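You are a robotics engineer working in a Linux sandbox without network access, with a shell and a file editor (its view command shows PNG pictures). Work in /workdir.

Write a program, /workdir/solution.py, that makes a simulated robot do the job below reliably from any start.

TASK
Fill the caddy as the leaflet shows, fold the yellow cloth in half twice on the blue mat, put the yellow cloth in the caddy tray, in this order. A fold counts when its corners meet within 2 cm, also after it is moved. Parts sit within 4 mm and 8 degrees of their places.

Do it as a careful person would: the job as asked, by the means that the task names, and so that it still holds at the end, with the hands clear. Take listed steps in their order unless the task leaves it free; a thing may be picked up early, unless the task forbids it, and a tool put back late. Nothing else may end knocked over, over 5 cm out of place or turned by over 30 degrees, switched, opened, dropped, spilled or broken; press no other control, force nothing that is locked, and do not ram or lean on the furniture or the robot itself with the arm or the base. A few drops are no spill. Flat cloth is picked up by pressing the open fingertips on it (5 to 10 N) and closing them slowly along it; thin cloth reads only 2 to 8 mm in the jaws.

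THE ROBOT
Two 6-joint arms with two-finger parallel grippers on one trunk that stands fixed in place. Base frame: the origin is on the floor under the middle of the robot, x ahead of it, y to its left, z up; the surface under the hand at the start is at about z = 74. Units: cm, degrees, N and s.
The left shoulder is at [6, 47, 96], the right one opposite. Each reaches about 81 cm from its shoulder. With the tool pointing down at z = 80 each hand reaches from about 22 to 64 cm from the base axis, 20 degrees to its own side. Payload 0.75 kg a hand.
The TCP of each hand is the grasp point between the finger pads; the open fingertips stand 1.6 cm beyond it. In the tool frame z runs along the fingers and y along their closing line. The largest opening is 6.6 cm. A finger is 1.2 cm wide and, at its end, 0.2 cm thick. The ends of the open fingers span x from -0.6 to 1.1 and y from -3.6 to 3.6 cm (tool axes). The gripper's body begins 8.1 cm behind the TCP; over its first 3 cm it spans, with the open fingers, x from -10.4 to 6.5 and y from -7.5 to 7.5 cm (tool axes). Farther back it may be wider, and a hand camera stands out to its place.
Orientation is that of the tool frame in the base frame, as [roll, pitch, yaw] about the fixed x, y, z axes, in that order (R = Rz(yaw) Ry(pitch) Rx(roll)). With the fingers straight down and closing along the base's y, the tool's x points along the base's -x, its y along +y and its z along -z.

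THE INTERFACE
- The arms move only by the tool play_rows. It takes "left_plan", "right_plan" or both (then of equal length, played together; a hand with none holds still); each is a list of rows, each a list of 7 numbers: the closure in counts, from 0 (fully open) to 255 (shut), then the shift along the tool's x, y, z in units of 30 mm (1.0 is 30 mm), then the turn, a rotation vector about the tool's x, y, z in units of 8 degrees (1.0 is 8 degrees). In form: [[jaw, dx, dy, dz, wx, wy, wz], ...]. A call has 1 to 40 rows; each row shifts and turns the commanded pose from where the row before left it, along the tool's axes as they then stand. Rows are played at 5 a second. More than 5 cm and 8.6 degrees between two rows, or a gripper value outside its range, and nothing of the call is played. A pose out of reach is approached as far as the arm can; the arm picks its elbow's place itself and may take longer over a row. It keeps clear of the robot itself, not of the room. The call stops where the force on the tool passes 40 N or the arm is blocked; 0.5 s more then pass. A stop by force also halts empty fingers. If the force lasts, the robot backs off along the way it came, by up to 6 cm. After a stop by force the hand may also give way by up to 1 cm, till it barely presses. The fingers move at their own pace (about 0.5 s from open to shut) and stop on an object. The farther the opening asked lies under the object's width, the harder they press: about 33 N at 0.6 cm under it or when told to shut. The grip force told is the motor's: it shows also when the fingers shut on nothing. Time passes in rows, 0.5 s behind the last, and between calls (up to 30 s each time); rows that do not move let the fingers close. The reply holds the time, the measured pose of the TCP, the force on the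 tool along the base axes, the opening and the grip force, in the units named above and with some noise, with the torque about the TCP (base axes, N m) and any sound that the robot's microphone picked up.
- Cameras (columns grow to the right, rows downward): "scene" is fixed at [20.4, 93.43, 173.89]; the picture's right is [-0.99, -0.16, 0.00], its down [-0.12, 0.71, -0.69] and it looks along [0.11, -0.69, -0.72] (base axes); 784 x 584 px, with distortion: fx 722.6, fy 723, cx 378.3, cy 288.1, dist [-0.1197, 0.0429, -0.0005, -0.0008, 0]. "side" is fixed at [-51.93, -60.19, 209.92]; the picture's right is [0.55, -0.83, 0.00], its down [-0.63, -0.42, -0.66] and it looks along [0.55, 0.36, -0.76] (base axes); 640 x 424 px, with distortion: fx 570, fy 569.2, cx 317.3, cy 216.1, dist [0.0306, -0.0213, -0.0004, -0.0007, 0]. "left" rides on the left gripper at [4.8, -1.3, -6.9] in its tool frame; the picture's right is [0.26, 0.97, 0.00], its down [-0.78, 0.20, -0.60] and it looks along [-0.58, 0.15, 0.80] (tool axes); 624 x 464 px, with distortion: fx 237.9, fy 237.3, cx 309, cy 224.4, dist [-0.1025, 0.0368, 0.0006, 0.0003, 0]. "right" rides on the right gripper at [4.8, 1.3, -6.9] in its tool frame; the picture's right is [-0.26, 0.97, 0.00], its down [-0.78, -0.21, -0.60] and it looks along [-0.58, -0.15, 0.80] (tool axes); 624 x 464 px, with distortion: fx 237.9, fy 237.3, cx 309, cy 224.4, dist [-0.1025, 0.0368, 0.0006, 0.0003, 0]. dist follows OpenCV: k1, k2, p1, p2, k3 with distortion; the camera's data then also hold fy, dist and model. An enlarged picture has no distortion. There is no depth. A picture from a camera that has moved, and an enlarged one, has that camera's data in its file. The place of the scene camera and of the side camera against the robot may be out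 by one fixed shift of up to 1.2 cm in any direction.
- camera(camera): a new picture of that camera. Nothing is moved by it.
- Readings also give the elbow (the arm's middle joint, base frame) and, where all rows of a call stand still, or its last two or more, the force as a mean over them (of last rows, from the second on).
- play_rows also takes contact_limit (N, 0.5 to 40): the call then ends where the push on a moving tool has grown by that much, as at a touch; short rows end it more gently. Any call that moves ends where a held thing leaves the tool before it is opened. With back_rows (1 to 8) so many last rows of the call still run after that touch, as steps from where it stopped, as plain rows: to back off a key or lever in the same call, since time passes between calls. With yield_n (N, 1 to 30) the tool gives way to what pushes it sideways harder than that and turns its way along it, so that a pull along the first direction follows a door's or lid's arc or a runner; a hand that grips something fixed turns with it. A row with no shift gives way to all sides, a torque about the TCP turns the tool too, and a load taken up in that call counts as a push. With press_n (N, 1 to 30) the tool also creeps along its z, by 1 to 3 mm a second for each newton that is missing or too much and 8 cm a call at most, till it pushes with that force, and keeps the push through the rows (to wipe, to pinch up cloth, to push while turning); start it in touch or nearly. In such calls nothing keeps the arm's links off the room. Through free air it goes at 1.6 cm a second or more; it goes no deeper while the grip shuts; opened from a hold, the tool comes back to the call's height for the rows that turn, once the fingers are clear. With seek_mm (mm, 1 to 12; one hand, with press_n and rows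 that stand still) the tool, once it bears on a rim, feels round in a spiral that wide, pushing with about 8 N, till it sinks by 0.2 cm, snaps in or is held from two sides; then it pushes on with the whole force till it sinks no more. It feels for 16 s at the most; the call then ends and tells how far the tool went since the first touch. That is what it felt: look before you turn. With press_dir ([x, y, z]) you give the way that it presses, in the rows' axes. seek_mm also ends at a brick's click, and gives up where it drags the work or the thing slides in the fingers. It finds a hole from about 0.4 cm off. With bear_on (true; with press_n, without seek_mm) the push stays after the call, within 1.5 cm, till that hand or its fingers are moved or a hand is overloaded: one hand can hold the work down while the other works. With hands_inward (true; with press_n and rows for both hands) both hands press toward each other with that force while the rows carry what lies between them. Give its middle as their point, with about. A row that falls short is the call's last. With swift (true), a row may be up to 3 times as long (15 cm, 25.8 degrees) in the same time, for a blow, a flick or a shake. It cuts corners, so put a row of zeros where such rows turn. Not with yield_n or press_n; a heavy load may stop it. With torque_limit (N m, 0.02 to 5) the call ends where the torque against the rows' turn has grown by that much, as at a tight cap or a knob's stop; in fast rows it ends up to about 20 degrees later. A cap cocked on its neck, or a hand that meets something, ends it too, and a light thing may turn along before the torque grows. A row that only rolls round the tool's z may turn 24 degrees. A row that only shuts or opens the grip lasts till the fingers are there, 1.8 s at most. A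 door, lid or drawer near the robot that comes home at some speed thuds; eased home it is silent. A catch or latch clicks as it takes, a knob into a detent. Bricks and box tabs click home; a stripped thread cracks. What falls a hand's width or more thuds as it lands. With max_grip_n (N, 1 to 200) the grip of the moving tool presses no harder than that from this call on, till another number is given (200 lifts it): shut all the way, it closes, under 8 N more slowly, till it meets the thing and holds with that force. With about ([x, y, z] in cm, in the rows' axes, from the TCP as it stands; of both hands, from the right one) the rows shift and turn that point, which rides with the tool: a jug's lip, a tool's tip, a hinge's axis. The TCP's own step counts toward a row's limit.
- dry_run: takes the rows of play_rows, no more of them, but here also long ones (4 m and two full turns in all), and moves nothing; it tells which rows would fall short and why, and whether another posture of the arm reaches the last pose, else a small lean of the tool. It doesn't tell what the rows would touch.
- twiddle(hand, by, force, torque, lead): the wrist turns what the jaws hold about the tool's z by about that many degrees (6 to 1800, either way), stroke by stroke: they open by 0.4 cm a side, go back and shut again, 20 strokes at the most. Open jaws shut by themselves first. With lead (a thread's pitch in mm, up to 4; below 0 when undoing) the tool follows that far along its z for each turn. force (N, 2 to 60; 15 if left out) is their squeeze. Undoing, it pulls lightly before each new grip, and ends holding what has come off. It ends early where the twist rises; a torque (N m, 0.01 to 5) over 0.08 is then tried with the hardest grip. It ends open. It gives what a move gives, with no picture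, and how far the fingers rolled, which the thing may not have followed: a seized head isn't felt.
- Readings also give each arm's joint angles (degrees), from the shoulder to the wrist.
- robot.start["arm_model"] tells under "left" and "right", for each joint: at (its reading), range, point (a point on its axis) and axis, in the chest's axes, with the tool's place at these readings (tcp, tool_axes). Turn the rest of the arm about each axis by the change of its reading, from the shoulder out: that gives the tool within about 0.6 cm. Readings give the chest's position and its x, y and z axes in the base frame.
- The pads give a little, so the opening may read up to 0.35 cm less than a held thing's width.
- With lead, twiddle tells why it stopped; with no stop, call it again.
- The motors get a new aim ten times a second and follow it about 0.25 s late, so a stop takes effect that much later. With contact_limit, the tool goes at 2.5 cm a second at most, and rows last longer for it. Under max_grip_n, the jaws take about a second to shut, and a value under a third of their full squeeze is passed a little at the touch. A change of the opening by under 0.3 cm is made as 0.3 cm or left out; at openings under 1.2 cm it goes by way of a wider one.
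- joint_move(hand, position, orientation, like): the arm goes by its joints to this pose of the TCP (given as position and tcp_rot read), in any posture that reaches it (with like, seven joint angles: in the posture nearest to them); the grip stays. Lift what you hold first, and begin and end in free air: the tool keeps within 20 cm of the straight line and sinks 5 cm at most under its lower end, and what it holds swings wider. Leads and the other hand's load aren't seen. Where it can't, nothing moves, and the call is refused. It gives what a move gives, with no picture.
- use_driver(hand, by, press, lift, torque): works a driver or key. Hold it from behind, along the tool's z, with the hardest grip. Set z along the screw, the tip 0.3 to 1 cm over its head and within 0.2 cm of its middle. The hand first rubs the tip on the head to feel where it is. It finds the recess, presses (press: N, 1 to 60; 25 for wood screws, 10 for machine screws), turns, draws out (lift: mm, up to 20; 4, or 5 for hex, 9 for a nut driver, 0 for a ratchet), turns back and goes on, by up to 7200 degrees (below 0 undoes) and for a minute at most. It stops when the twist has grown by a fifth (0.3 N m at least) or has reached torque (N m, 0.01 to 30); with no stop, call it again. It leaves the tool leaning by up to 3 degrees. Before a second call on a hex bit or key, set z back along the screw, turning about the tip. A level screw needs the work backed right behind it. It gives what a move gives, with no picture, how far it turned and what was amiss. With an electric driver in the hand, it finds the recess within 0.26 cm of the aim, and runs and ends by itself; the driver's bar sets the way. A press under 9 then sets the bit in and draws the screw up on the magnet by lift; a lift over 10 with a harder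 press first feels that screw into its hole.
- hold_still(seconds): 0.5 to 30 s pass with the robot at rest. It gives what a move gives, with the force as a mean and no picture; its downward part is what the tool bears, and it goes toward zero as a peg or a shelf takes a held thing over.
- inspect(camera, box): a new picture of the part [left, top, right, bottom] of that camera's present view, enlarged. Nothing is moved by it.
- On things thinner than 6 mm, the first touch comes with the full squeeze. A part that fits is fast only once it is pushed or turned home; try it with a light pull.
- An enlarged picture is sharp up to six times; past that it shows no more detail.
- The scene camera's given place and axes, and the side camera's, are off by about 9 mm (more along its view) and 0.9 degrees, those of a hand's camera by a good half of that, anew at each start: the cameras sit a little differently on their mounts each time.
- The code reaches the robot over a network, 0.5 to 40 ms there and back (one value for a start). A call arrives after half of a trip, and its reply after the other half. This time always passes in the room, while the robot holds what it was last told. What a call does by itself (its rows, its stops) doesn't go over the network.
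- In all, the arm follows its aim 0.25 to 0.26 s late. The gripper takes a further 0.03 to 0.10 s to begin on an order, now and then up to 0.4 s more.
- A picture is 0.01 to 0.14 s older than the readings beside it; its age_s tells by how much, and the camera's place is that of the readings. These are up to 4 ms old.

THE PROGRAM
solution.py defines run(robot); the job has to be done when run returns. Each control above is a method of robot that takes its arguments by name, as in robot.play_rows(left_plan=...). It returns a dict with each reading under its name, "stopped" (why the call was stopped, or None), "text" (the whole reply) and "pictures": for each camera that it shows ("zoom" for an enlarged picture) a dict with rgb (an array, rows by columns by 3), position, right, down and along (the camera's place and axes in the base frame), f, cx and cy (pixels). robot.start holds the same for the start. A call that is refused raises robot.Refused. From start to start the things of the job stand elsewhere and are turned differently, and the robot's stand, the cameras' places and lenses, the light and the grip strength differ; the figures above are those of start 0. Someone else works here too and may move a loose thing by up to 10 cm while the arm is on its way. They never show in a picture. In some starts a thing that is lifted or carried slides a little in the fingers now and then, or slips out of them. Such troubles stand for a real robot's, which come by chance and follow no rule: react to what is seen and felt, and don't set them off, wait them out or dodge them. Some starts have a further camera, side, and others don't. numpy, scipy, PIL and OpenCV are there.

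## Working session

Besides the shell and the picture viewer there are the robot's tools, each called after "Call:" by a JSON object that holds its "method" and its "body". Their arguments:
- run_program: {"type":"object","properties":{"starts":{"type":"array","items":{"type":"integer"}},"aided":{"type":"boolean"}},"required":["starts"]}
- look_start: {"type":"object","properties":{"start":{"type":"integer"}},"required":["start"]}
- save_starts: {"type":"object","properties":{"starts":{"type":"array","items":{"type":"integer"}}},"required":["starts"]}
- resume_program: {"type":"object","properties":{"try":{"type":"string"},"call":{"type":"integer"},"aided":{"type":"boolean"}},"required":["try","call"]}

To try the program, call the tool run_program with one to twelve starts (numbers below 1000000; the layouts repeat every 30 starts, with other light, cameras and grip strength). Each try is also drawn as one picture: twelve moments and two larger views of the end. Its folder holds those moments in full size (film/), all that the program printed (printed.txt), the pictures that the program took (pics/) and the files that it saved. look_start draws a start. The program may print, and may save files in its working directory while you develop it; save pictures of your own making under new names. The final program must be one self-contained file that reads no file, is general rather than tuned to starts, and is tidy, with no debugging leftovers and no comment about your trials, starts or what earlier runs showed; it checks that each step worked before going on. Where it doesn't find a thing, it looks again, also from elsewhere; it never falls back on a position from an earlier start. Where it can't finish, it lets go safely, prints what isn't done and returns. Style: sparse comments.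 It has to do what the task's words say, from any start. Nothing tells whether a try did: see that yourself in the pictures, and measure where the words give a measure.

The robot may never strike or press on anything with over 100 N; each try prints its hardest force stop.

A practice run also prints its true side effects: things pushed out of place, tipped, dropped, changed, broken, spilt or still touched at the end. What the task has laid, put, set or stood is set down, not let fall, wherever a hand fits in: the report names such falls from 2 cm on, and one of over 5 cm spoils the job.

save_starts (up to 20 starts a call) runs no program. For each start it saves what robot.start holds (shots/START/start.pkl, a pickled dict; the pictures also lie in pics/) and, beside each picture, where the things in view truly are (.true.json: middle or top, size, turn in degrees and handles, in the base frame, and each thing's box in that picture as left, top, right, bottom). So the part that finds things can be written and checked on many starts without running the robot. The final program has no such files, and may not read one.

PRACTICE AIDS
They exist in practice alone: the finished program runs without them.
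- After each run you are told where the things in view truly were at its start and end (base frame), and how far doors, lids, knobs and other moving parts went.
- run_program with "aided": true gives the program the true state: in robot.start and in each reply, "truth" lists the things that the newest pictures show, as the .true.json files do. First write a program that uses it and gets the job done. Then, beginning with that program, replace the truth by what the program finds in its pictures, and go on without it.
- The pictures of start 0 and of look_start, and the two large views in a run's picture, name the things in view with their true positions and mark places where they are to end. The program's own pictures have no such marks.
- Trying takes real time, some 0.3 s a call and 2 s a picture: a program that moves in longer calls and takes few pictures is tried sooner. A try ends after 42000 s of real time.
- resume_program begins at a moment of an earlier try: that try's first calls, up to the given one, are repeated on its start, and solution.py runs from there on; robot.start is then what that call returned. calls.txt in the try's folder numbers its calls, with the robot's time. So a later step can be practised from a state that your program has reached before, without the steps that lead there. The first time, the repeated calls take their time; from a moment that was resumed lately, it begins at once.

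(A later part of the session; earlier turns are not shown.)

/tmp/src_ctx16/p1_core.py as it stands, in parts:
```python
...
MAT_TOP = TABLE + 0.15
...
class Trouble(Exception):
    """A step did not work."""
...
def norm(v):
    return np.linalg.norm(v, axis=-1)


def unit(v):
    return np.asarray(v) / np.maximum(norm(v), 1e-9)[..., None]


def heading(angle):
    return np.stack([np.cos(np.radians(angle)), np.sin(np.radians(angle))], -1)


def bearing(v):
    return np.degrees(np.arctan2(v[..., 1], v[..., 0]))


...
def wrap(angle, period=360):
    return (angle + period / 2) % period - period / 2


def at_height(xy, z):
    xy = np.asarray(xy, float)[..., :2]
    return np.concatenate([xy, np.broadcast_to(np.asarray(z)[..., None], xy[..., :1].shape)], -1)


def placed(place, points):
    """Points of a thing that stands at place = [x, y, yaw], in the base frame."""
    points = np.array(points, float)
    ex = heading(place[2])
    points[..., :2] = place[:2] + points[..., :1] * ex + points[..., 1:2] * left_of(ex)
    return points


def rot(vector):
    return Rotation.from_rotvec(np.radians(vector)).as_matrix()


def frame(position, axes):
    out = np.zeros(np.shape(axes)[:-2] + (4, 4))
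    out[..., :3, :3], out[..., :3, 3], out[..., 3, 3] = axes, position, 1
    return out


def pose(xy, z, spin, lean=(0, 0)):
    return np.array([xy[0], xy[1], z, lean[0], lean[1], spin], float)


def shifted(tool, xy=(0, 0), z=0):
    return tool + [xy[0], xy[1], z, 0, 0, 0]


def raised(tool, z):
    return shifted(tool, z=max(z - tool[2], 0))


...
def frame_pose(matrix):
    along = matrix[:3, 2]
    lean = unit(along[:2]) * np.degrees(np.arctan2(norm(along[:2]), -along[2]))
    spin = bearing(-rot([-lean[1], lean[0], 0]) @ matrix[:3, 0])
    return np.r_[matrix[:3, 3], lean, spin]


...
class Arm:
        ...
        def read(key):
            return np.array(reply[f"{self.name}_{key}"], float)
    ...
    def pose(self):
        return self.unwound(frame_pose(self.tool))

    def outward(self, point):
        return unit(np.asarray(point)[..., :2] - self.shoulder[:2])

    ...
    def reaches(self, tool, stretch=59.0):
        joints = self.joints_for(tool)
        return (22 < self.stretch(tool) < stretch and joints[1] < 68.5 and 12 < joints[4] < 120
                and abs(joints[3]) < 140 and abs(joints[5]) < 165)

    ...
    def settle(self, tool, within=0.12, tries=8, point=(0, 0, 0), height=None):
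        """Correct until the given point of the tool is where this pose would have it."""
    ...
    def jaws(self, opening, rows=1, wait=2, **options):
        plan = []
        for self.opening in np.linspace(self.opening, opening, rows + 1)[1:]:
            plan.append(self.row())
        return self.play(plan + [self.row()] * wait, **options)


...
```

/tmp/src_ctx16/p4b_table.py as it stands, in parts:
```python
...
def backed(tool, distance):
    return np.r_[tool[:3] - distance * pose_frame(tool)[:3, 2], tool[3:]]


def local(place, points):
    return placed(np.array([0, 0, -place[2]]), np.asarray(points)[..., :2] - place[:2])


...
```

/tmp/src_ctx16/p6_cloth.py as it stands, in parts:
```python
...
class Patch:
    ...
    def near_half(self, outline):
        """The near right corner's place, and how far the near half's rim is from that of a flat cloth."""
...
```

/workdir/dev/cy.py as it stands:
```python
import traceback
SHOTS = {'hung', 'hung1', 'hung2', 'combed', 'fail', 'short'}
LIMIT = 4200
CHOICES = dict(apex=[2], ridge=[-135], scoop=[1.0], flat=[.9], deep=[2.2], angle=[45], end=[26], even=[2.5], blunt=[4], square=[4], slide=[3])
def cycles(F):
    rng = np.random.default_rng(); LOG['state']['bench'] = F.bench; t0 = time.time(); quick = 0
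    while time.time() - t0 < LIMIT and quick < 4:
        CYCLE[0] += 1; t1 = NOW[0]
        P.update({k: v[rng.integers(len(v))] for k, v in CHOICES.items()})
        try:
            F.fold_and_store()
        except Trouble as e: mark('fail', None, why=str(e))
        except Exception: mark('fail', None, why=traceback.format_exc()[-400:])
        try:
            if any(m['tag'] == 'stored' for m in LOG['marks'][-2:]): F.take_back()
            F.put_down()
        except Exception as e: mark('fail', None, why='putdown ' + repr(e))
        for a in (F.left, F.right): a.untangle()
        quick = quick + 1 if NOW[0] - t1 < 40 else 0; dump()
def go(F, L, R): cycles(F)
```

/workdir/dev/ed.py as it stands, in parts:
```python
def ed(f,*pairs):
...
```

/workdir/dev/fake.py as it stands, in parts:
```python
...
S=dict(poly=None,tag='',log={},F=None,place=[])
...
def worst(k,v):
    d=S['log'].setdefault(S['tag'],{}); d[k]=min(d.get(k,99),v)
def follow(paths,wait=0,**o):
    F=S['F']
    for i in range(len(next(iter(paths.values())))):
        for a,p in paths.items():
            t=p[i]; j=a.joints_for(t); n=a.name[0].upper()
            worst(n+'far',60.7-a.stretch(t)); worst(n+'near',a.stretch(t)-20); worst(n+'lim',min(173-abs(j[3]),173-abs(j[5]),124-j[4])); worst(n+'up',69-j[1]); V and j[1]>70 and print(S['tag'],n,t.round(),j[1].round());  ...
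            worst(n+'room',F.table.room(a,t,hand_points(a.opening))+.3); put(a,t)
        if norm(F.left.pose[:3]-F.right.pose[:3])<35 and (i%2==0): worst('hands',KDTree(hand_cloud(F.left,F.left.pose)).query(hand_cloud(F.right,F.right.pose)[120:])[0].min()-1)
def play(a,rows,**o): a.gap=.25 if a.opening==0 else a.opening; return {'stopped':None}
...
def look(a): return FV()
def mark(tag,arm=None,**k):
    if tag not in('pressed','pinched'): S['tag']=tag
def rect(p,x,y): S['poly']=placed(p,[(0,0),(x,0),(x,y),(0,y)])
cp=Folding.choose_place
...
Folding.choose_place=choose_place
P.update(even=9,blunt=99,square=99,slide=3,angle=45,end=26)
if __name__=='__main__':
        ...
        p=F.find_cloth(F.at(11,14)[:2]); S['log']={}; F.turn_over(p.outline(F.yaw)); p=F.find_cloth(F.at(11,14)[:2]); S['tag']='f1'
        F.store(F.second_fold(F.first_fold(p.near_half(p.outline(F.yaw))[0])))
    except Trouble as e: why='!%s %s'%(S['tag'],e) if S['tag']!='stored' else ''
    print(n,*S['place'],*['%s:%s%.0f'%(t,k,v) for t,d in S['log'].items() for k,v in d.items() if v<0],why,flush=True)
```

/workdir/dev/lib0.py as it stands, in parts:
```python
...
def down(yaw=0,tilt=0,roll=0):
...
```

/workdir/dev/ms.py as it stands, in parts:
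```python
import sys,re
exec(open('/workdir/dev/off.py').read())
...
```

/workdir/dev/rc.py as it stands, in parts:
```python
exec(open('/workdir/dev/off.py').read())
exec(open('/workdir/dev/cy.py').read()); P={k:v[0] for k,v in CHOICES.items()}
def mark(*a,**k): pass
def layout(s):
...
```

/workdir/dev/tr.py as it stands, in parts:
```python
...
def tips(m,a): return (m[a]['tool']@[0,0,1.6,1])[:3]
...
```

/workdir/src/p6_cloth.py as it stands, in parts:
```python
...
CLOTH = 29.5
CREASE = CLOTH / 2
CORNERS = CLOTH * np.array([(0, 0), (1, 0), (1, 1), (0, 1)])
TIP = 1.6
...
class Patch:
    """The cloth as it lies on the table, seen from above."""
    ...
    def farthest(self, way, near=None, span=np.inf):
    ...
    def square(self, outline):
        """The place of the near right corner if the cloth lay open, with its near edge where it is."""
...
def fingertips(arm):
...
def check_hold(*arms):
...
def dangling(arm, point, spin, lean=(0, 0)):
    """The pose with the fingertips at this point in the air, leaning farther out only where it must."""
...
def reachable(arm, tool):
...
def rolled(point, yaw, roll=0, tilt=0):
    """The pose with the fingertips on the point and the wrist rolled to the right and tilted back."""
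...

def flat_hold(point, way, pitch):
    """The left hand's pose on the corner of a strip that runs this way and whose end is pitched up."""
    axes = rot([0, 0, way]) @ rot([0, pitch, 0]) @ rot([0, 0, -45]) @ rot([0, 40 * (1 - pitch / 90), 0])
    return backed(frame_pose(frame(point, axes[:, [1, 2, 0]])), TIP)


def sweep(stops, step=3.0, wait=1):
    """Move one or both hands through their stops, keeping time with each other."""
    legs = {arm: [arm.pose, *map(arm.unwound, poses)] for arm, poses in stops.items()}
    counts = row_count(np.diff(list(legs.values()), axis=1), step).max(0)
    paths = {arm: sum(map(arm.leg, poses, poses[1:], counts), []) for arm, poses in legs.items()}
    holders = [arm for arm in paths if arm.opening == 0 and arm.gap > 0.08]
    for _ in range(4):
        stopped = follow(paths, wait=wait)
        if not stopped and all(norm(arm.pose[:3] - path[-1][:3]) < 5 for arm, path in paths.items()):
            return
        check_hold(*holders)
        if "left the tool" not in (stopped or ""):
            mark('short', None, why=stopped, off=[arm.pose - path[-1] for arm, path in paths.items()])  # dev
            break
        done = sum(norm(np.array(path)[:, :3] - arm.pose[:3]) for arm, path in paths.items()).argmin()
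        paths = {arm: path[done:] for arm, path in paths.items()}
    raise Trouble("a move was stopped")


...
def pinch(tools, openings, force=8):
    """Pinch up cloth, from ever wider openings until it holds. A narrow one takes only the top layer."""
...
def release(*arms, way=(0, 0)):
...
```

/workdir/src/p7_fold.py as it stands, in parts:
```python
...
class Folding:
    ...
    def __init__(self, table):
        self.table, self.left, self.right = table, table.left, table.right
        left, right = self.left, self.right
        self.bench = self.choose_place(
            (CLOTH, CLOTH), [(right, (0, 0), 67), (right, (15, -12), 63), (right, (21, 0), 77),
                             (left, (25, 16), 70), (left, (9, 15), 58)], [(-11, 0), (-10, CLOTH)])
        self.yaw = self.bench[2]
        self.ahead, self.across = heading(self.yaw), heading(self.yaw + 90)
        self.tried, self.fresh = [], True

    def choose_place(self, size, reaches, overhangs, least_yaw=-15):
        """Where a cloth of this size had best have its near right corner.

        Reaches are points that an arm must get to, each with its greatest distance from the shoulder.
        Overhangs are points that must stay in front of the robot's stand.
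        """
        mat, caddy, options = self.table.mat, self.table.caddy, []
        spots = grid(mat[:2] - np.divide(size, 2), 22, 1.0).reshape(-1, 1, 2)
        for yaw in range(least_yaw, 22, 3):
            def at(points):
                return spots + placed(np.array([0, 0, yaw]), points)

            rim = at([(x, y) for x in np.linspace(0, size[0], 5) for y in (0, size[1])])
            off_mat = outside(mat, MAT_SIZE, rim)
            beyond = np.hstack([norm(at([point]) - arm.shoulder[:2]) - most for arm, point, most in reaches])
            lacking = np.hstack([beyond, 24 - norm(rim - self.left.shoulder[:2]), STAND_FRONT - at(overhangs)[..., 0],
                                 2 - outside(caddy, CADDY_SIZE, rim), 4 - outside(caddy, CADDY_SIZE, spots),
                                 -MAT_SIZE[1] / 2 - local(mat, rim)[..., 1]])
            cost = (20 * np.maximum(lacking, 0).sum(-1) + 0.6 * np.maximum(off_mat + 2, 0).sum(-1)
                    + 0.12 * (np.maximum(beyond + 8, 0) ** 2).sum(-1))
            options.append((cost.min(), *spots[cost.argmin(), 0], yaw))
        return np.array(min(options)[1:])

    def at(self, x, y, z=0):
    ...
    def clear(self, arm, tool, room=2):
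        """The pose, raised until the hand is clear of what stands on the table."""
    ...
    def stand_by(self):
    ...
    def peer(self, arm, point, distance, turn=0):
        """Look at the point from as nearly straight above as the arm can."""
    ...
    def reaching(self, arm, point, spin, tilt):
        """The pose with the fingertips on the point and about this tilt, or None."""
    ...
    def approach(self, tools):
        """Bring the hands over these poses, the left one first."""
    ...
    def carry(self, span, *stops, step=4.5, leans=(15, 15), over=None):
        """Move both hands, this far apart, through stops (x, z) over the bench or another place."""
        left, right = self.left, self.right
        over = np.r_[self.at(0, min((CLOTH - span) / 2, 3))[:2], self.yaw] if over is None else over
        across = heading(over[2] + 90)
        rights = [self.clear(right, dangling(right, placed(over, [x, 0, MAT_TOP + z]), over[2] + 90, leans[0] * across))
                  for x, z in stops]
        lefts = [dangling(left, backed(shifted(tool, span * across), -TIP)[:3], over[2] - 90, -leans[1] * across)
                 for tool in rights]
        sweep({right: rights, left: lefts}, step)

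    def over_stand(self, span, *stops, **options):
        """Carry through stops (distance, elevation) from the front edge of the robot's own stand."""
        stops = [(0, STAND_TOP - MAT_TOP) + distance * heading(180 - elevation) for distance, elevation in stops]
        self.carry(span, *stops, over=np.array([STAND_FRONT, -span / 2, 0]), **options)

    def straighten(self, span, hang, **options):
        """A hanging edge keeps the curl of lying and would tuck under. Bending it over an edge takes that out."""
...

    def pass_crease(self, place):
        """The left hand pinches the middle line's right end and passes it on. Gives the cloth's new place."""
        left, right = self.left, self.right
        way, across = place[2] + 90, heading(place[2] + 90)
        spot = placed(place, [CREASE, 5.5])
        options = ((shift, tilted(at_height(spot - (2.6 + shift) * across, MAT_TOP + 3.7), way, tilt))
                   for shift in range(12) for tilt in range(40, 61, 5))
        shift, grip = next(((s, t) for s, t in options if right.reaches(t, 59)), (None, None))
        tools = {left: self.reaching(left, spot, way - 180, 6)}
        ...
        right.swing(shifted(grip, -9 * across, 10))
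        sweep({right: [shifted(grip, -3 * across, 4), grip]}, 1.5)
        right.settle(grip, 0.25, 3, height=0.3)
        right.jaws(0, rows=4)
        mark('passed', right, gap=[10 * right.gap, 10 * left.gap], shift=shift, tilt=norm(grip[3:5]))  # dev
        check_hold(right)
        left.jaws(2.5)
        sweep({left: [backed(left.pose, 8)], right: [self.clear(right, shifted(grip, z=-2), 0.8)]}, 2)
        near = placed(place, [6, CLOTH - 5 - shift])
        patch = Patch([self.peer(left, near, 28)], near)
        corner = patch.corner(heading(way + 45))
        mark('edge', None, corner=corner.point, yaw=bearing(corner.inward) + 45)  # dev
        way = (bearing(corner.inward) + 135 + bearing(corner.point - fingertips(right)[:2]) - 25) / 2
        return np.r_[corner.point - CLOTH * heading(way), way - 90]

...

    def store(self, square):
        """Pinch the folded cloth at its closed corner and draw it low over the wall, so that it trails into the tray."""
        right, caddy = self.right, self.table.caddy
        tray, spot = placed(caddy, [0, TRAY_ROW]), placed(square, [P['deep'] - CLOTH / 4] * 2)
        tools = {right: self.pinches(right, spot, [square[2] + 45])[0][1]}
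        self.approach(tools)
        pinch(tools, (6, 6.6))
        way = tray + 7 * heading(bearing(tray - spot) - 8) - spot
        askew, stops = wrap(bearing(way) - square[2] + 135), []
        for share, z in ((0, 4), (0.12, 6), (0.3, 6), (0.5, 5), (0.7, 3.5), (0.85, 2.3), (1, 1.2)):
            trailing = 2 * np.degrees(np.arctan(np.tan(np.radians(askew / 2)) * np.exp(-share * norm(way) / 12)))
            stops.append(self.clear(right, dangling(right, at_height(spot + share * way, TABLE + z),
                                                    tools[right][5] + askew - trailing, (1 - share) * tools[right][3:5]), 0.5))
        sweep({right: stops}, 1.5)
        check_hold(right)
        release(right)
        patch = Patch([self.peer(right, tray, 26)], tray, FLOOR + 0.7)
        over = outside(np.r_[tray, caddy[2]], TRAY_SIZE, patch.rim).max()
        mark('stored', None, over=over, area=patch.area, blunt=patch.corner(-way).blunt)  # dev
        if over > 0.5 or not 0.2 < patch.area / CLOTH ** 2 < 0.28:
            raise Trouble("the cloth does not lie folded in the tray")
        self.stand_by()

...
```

View /workdir/view/a.png

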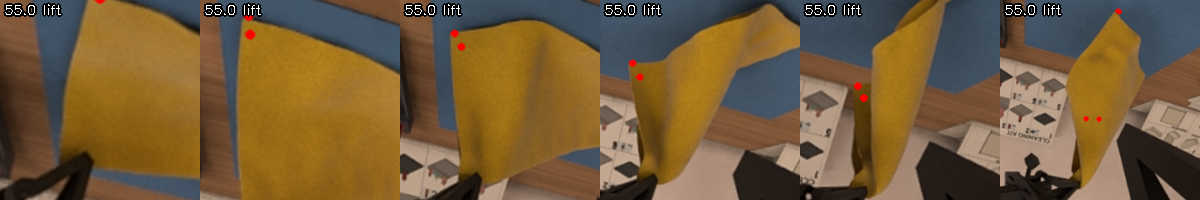

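```bash
cd /workdir && python3 dev/ms.py 090 'hung2|laid|down|square' 63.3,66.2,71.2,71.6 | sed 's/ sides.* c \[/ c [/; s/ corner=/ at/' | cut -c1-215; python3 dev/tg.py 090 'hung2|laid|down|square' 8 63.3,66.2,71.2,71.6; cat > /tmp/l.py <<'EOF'
exec(open('/workdir/dev/rc.py').read().split("if __name__")[0])
for n in range(30):
    F,L,R=layout(n); print('%d:%d,%d,%d'%(n,*F.table.mat[:2],F.table.mat[2]+90),end=' ')
EOF
python3 /tmp/l.py
```

```text
63.3 hung2 v179 c [[48.1,13.2,106.9],[43.9,14.3,79.8],[49.6,16.6,77.9],[48.5,13.8,107.2]] L [48.0,12.4,104.2] R [48.8,0.7,102.4]
63.3 laid v180 at[46.6,16.8] off=[0.1,0.3] blunt=0.4 turn=-1.8 c [[35.8,14.7,90.2],[42.9,15.4,74.3],[46.8,17.1,74.4],[36.2,15.4,90.4]] L [35.1,14.0,87.5] R [34.7,2.6,86.1]
63.3 down v181 c [[46.3,15.0,77.2],[43.2,15.4,74.2],[47.0,17.0,74.7],[46.6,15.6,77.3]] L [43.8,14.4,75.6] R [42.6,3.3,76.7]
63.3 square v182 c [[48.2,15.4,75.1],[43.1,15.5,74.3],[46.8,17.1,74.4],[49.3,16.3,74.3]] L [39.8,9.6,91.6] R [31.8,-28.2,96.0]
66.2 hung2 v173 c [[42.4,20.6,106.4],[42.8,20.1,105.2],[47.1,27.0,81.6],[49.6,26.4,82.3]] L [45.1,20.5,104.0] R [42.3,7.6,102.3]
66.2 laid v174 at[39.5,27.9] off=[-6.7,2.8] blunt=1.5 turn=23.6 c [[32.6,25.0,90.5],[32.4,24.6,89.6],[39.5,29.7,74.3],[41.0,19.8,74.3]] L [33.6,24.8,87.7] R [30.0,14.1,86.2]
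66.2 down v175 c [[40.0,25.2,79.1],[37.8,24.7,78.0],[38.8,29.9,74.3],[39.6,19.5,75.6]] L [36.8,25.4,75.7] R [34.6,14.2,81.6]
66.2 square v176 c [[42.5,24.0,75.7],[41.2,23.5,75.7],[38.8,29.9,74.3],[39.6,19.1,74.5]] L [32.5,20.9,91.5] R [31.9,-28.1,95.8]
71.2 hung2 v139 c [[51.9,16.0,105.8],[52.2,17.1,107.7],[56.3,21.7,79.0],[52.5,20.2,79.3]] L [52.6,17.8,103.9] R [52.1,6.2,102.6]
71.2 laid v140 at[51.9,23.2] off=[-0.0,0.9] blunt=0.8 turn=-5.2 c [[40.1,19.4,89.6],[42.0,20.5,91.3],[51.7,23.1,75.9],[49.1,22.4,74.3]] L [40.4,21.2,87.8] R [39.3,10.0,85.8]
71.2 down v141 c [[48.6,16.2,77.3],[51.3,17.5,77.3],[50.2,22.9,76.0],[48.0,21.9,74.3]] L [47.7,18.5,76.0] R [44.5,8.1,79.6]
71.2 square v142 c [[51.0,17.8,76.2],[52.7,18.4,74.3],[50.3,22.9,75.9],[48.0,21.9,74.3]] L [44.3,17.0,91.4] R [32.0,-28.1,95.7]
71.6 hung2 v316 c [[51.9,15.7,108.7],[55.2,23.8,80.8],[54.3,23.3,79.7],[51.8,15.5,105.1]] L [52.9,18.0,104.0] R [52.3,6.1,102.4]
71.6 laid v317 at[49.1,26.1] off=[-3.0,3.6] blunt=1.5 turn=17.5 c [[45.2,20.8,88.6],[48.9,25.0,75.6],[49.1,25.3,74.3],[40.9,18.2,88.7]] L [40.3,21.1,87.4] R [39.2,10.0,86.1]
71.6 down v318 c [[48.3,16.9,74.7],[48.6,24.7,75.6],[48.9,25.0,74.3],[45.9,15.7,77.3]] L [43.3,18.4,75.6] R [43.1,6.8,78.8]
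71.6 square v319 c [[49.2,17.6,74.6],[48.8,24.7,75.5],[49.1,25.0,74.3],[48.3,16.3,77.5]] L [43.3,17.9,91.4] R [32.1,-28.2,95.8]
16
0:50,17,-10 1:48,17,14 2:41,21,-4 3:48,19,3 4:40,37,8 5:48,17,12 6:39,29,14 7:42,18,13 8:46,36,-10 9:46,22,-8 10:48,34,-4 11:56,25,-5 12:48,23,13 13:40,14,10 14:38,21,11 15:41,21,5 16:51,18,-7 17:42,24,8 18:43,25,5 19:49,19,13 20:46,3,4 21:42,31,3 22:49,21,-12 23:39,12,10 24:40,24,1 25:50,23,-8 26:51,20,-13 27:39,25,8 28:59,29,-11 29:35,23,13 
```

View /workdir/view/a.png

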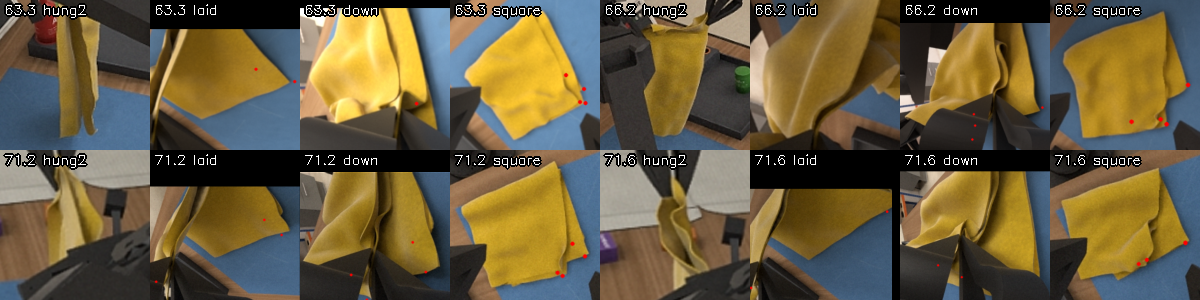

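```bash
cd /workdir
cat > /tmp/e.py <<'EOF'
exec(open('/workdir/dev/ed.py').read())
ed('src/p6_cloth.py',
 ('def flat_hold(', 'def sweep('),
'''def flat_hold(point, way, pitch, bank):
    """The left hand's pose on the end of a strip that runs this way, with that end pitched up and its right side raised."""
    axes = rot([0, 0, way]) @ rot([0, pitch, 0]) @ rot([-bank, 0, 0]) @ rot([0, 0, -15]) @ rot([0, 45 - pitch / 2, 0])
    return backed(frame_pose(frame(point, axes[:, [1, 2, 0]])), TIP)


''')
ed('src/p7_fold.py',
 'def choose_place(self, size, reaches, overhangs, least_yaw=-15):', 'def choose_place(self, size, reaches, overhangs, yaws=(-15, 22)):',
 'for yaw in range(least_yaw, 22, 3):', 'for yaw in range(*yaws, 3):',
 "rim = at([(x, y) for x in np.linspace(0, size[0], 5) for y in (0, size[1])])",
 "rim = at(np.linspace(CORNERS, np.roll(CORNERS, 1, 0), 4, endpoint=False).reshape(-1, 2) * size / CLOTH)",
 "0.6 * np.maximum(off_mat + 2, 0)", "0.4 * np.maximum(off_mat + 2, 0)",
 ("        over = np.r_[self.at(0, min((CLOTH", "    def over_stand"),
'''        over = np.r_[self.at(0, min((CLOTH - span) / 2, 3))[:2], self.yaw] if over is None else over
        paths = {right: [], left: []}
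        for (x, z), place in zip(stops, np.broadcast_to(over, (len(stops), 3))):
            across = heading(place[2] + 90)
            tool = self.clear(right, dangling(right, placed(place, [x, 0, MAT_TOP + z]), place[2] + 90, leans[0] * across), 1)
            paths[right].append(tool)
            paths[left].append(dangling(left, backed(shifted(tool, span * across), -TIP)[:3], place[2] - 90, -leans[1] * across))
        sweep(paths, step)

''',
 ("    def pass_crease(self, place):", "        left, right = self.left, self.right\n        way, across"),
'''    def pass_crease(self, place, outline):
        """The left hand pinches the middle line's right end and passes it on. Gives the cloth's new place."""
''',
 ("        near = placed(place, [6, CLOTH - 5 - shift])", "    def store(self"),
'''        near = placed(place, [CREASE - 2, CLOTH - 8 - shift])
        patch = Patch([self.peer(left, near, 34)], near)
        moved = np.mean([patch.farthest(heading(way + turn)) for turn in (-45, 45)] - outline.tips[2:], 0)
        mark('edge', None, moved=moved)  # dev
        return place + [*moved, 0]

    def first_fold(self, patch):
        """Lift the cloth by both ends of its middle line, so that its halves hang together, and lay them down.

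        The strip is then turned to point ahead, and the right hand keeps its hold. Gives the strip's place.
        """
        arms = right, left = self.right, self.left
        outline = patch.outline(self.yaw)
        place = patch.square(outline)
        tools = {right: self.reaching(right, placed(place, [P['crease'], 2.7]), place[2] + 90, 45)}
        if tools[right] is None:
            tools, place = {}, self.pass_crease(place, outline)
        tools[left] = self.reaching(left, placed(place, [P['crease'], CLOTH - 3]), place[2] - 90, 9)
        if tools[left] is None:
            raise Trouble("the left hand does not reach the cloth")
        self.approach(tools)
        pinch(tools, [4.5])
        sweep({arm: [shifted(arm.pose, z=MAT_TOP + 15 - fingertips(arm)[2])] for arm in arms}, 2)
        span, leans, size = CLOTH - 5.9, [norm(arm.pose[3:5]) for arm in arms], (CLOTH / 2, CLOTH)
        mark('hung1', None, span=norm(fingertips(left) - fingertips(right)), leans=leans)  # dev
        self.straighten(span, 7.5, leans=leans)
        laid = self.choose_place(size, [(right, (12.5, 3), 76), (left, (-12.5, -12.5), 56)], [(-12, 0), (-12, CLOTH)], (-45, 1))
        strip = self.choose_place(size, [(right, (13, 13), 73), (right, (8, 3), 77), (left, (12.5, 26.5), 70),
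                                         (left, (0, 27), 59)], [(0, -10), (13, -10)], (-102, -59))
        start, end = (np.r_[placed(place, [12.5, 3]), place[2]] for place in (laid, strip))
        self.carry(span, (-23, 16), (-20, 13), (-14, 10), (-7, 4.5), (-3, 2), (0, 1.5), step=3, leans=leans, over=start)
        self.carry(span - 0.3, *[(0, 1.5)] * 6, step=3, leans=leans,
                   over=start + (end - start) * np.linspace(0, 1, 7)[1:, None] ** [2, 2, 1])
        check_hold(left, right)
        release(left, way=2 * heading(strip[2]))
        near = placed(strip, [5, 13])
        patch = Patch([self.peer(left, near, 34)], near)
        corners = [patch.corner(heading(strip[2] + turn)) for turn in (-135, 135, 45)]
        tip, far_tip, end = (corner.point for corner in corners)
        self.goal = strip  # dev
        strip = np.r_[tip, bearing(far_tip - tip) - 90]
        sizes = local(strip, fingertips(right))[0] + 2, local(strip, end)[0], norm(far_tip - tip) / 2
        mark('strip', None, sizes=sizes, blunt=[c.blunt for c in corners], tip=tip, far=far_tip, off=strip - self.goal)  # dev
        if np.abs(np.subtract(sizes[1:], CLOTH / 2)).max() > P['even']:
            raise Trouble("the first fold is not even")
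        return strip

    def take_end(self, strip):
        """The right hand raises the strip's near end, and the left one takes both layers. Gives the width between them."""
        left, right, way = self.left, self.right, strip[2] + 90
        width = local(strip, fingertips(right))[0] + 1.2
        stops = [rolled(placed(strip, [x, 3, MAT_TOP + z]), way, 20, P['rtilt']) for x, z in width * heading(np.array([25, P['slope']]))]
        sweep({right: [self.clear(right, reachable(right, tool), 0.8) for tool in stops]}, 2)
        tip = Patch([self.peer(left, placed(strip, [-3, 0]), 26)], strip[:2]).farthest(heading(way + 120), strip[:2], 6)
        rise = unit(fingertips(right) - at_height(tip + 2.7 * heading(way), MAT_TOP))
        tool = flat_hold(at_height(tip + P['bite'] * heading(way), MAT_TOP) + 4 * rise, way, 0, 35)
        tool = self.clear(left, tool, 0)
        if not left.reaches(tool, 60):
            raise Trouble("the left hand does not reach the strip's end")
        left.opening = 6
        sweep({left: [shifted(backed(tool, 6), z=6), backed(tool, 5), tool]}, 2)
        left.settle(tool, 0.25, 3, height=0.25)
        mark('before', left, moved=local(strip, tip))  # dev
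        left.jaws(0, rows=6)
        mark('shut', left, gap=10 * left.gap)  # dev
        check_hold(left)
        return width - 4

    def carry_end(self, place, width, stops, step):
        """Move the strip's end through stops (x, z, pitch, bank) over the place of its open edge."""
        left, right, way = self.left, self.right, place[2]
        paths = {right: [], left: []}
        for x, z, pitch, bank in stops:
            point = placed(place, [x, -4, MAT_TOP + z])
            paths[left].append(reachable(left, flat_hold(point, way, pitch, bank)))
            point = point + rot([0, 0, way]) @ rot([0, pitch, 0]) @ rot([-bank, 0, 0]) @ [0.7, 0.5 - width, 0]
            spin = max(way - min(pitch, 105), bearing(right.outward(point)) - 155)
            lean = np.interp(pitch, (0, 90), (P['rtilt'], 0)) * heading(way) + np.interp(pitch, (0, 90), (20, 42)) * heading(way + 90)
            paths[right].append(self.clear(right, dangling(right, point, spin, lean), 0.8))
        sweep(paths, step)
        check_hold(left, right)

    def second_fold(self, strip):
        """Lift the strip's near end until only half of it lies, and turn it over onto the far end."""
        left, right, yaw = self.left, self.right, strip[2] + 90
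        width = self.take_end(strip)
        place = np.r_[strip[:2], yaw]
        self.carry_end(place, width, [(1, 8, 20, 15), (-2, 12.5, 50, 0), (-4, 14, 75, 0), (3, 13, 110, 0)], 2.5)
        target = placed(place, [CLOTH / 2, 0])
        corner = Patch([look(left)], target).corner(heading(yaw + 45), target, 8)
        mark('laid', None, corner=corner.point, off=local(np.r_[target, yaw], corner.point), blunt=corner.blunt, turn=wrap(bearing(corner.inward) + 135 - yaw))  # dev
        if corner.blunt > P['blunt']:
            raise Trouble("the strip's free end does not lie flat")
        target = np.r_[corner.point, yaw + 0.7 * np.clip(wrap(bearing(corner.inward) + 135 - yaw), -20, 20)]
        self.carry_end(target, width, [(-7, 11, 130, 0), (-3.7, 7.5, 150, 0), (-2.3, 4, 170, 0), (-2.3, 1.5, 180, 0)], 2)
        mark('down', left)  # dev
        left.opening = right.opening = 1.5
        sweep({arm: [arm.pose] * 2 for arm in (left, right)})
        sweep({right: [reachable(right, shifted(right.pose, 1.5 * heading(yaw - 45), 1.5)),
                       shifted(right.pose, -3 * right.outward(right.pose), 9)],
               left: [reachable(left, shifted(left.pose, out * heading(yaw + 15), z)) for out, z in ((2.5, 1), (2.5, 9))]}, 1.5)
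        self.stand_by()
        near = placed(target, [-7, -7])
        outline = Patch([self.peer(left, near, 26)], near, MAT_TOP + 0.5).outline(target[2])
        mark('square', None, sides=outline.sides, lack=norm(outline.tips - outline.corners), yaw=outline.yaw, target=target)  # dev
        if np.abs(outline.sides - CLOTH / 2).max() > P['square']:
            raise Trouble("the second fold is not even")
        return np.r_[outline.corners.mean(0), outline.yaw]

''')
ed('dev/fake.py',
 "P.update(even=9,blunt=99,square=99,slide=3,angle=45,end=26)", "exec([l for l in open('/workdir/dev/cy.py') if l.startswith('CHOICES')][0]); P.update({k:v[0] for k,v in CHOICES.items()}); P.update(even=9,blunt=99,square=99)",
 "F.first_fold(p.near_half(p.outline(F.yaw))[0])", "F.first_fold(p)",
 "    if tag not in('pressed','pinched'): S['tag']=tag", "    if tag not in('pressed','pinched'): S['tag']=tag\n    if tag=='shut': rect(S['F'].goal,14.75,14.75)",
 "        if norm(F.left.pose[:3]-F.right.pose[:3])<35", "        if F.left.opening==0==F.right.opening: worst('span',max(ends)+.5-norm(fingertips(F.left)-fingertips(F.right)))\n        if norm(F.left.pose[:3]-F.right.pose[:3])<35",
 "    F=S['F']\n", "    F=S['F']; ends=[norm(np.subtract(*[backed(paths[a][-1] if k and a in paths else a.pose,-TIP)[:3] for a in (F.left,F.right)])) for k in (0,1)]\n",
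 "'%s:%s%.0f'", "'%s:%s%.1f'")
ed('dev/cy.py', ('CHOICES =', '\ndef cycles'), "CHOICES = dict(apex=[2], ridge=[-135], hem=[3.1], side=[2.5], open=[4], lack=[.9], flat=[1.0], deep=[2.2], even=[2.5], blunt=[4], square=[4], crease=[14.6], rtilt=[25], slope=[47], bite=[2.7])")
EOF
python3 /tmp/e.py && time python3 dev/fake.py 25 20 8 28 4 29
```

```text
25 31,8,-9/-2 31,9,-15/-2 30,17,-69/1 strip:Lroom-1.8 
20 30,-9,3/-2 30,0,-45/-2 27,7,-60/-0 
8 28,16,-3/3 27,26,-42/1 30,32,-99/1 hung1:Rlim-6.3 hung1:Rjump-287.2 !strip the left hand does not reach the strip's end
28 37,12,-12/1 39,20,-45/1 38,19,-66/6 hung1:span-0.1 
4 27,17,-3/3 26,26,-45/0 27,29,-81/1 !strip the left hand does not reach the strip's end
29 29,6,3/6 29,9,-9/-2 27,22,-90/3 hung1:Lroom-1.4 !strip the left hand does not reach the strip's end
real	0m12.881s
user	0m13.045s
sys	0m0.092s
```

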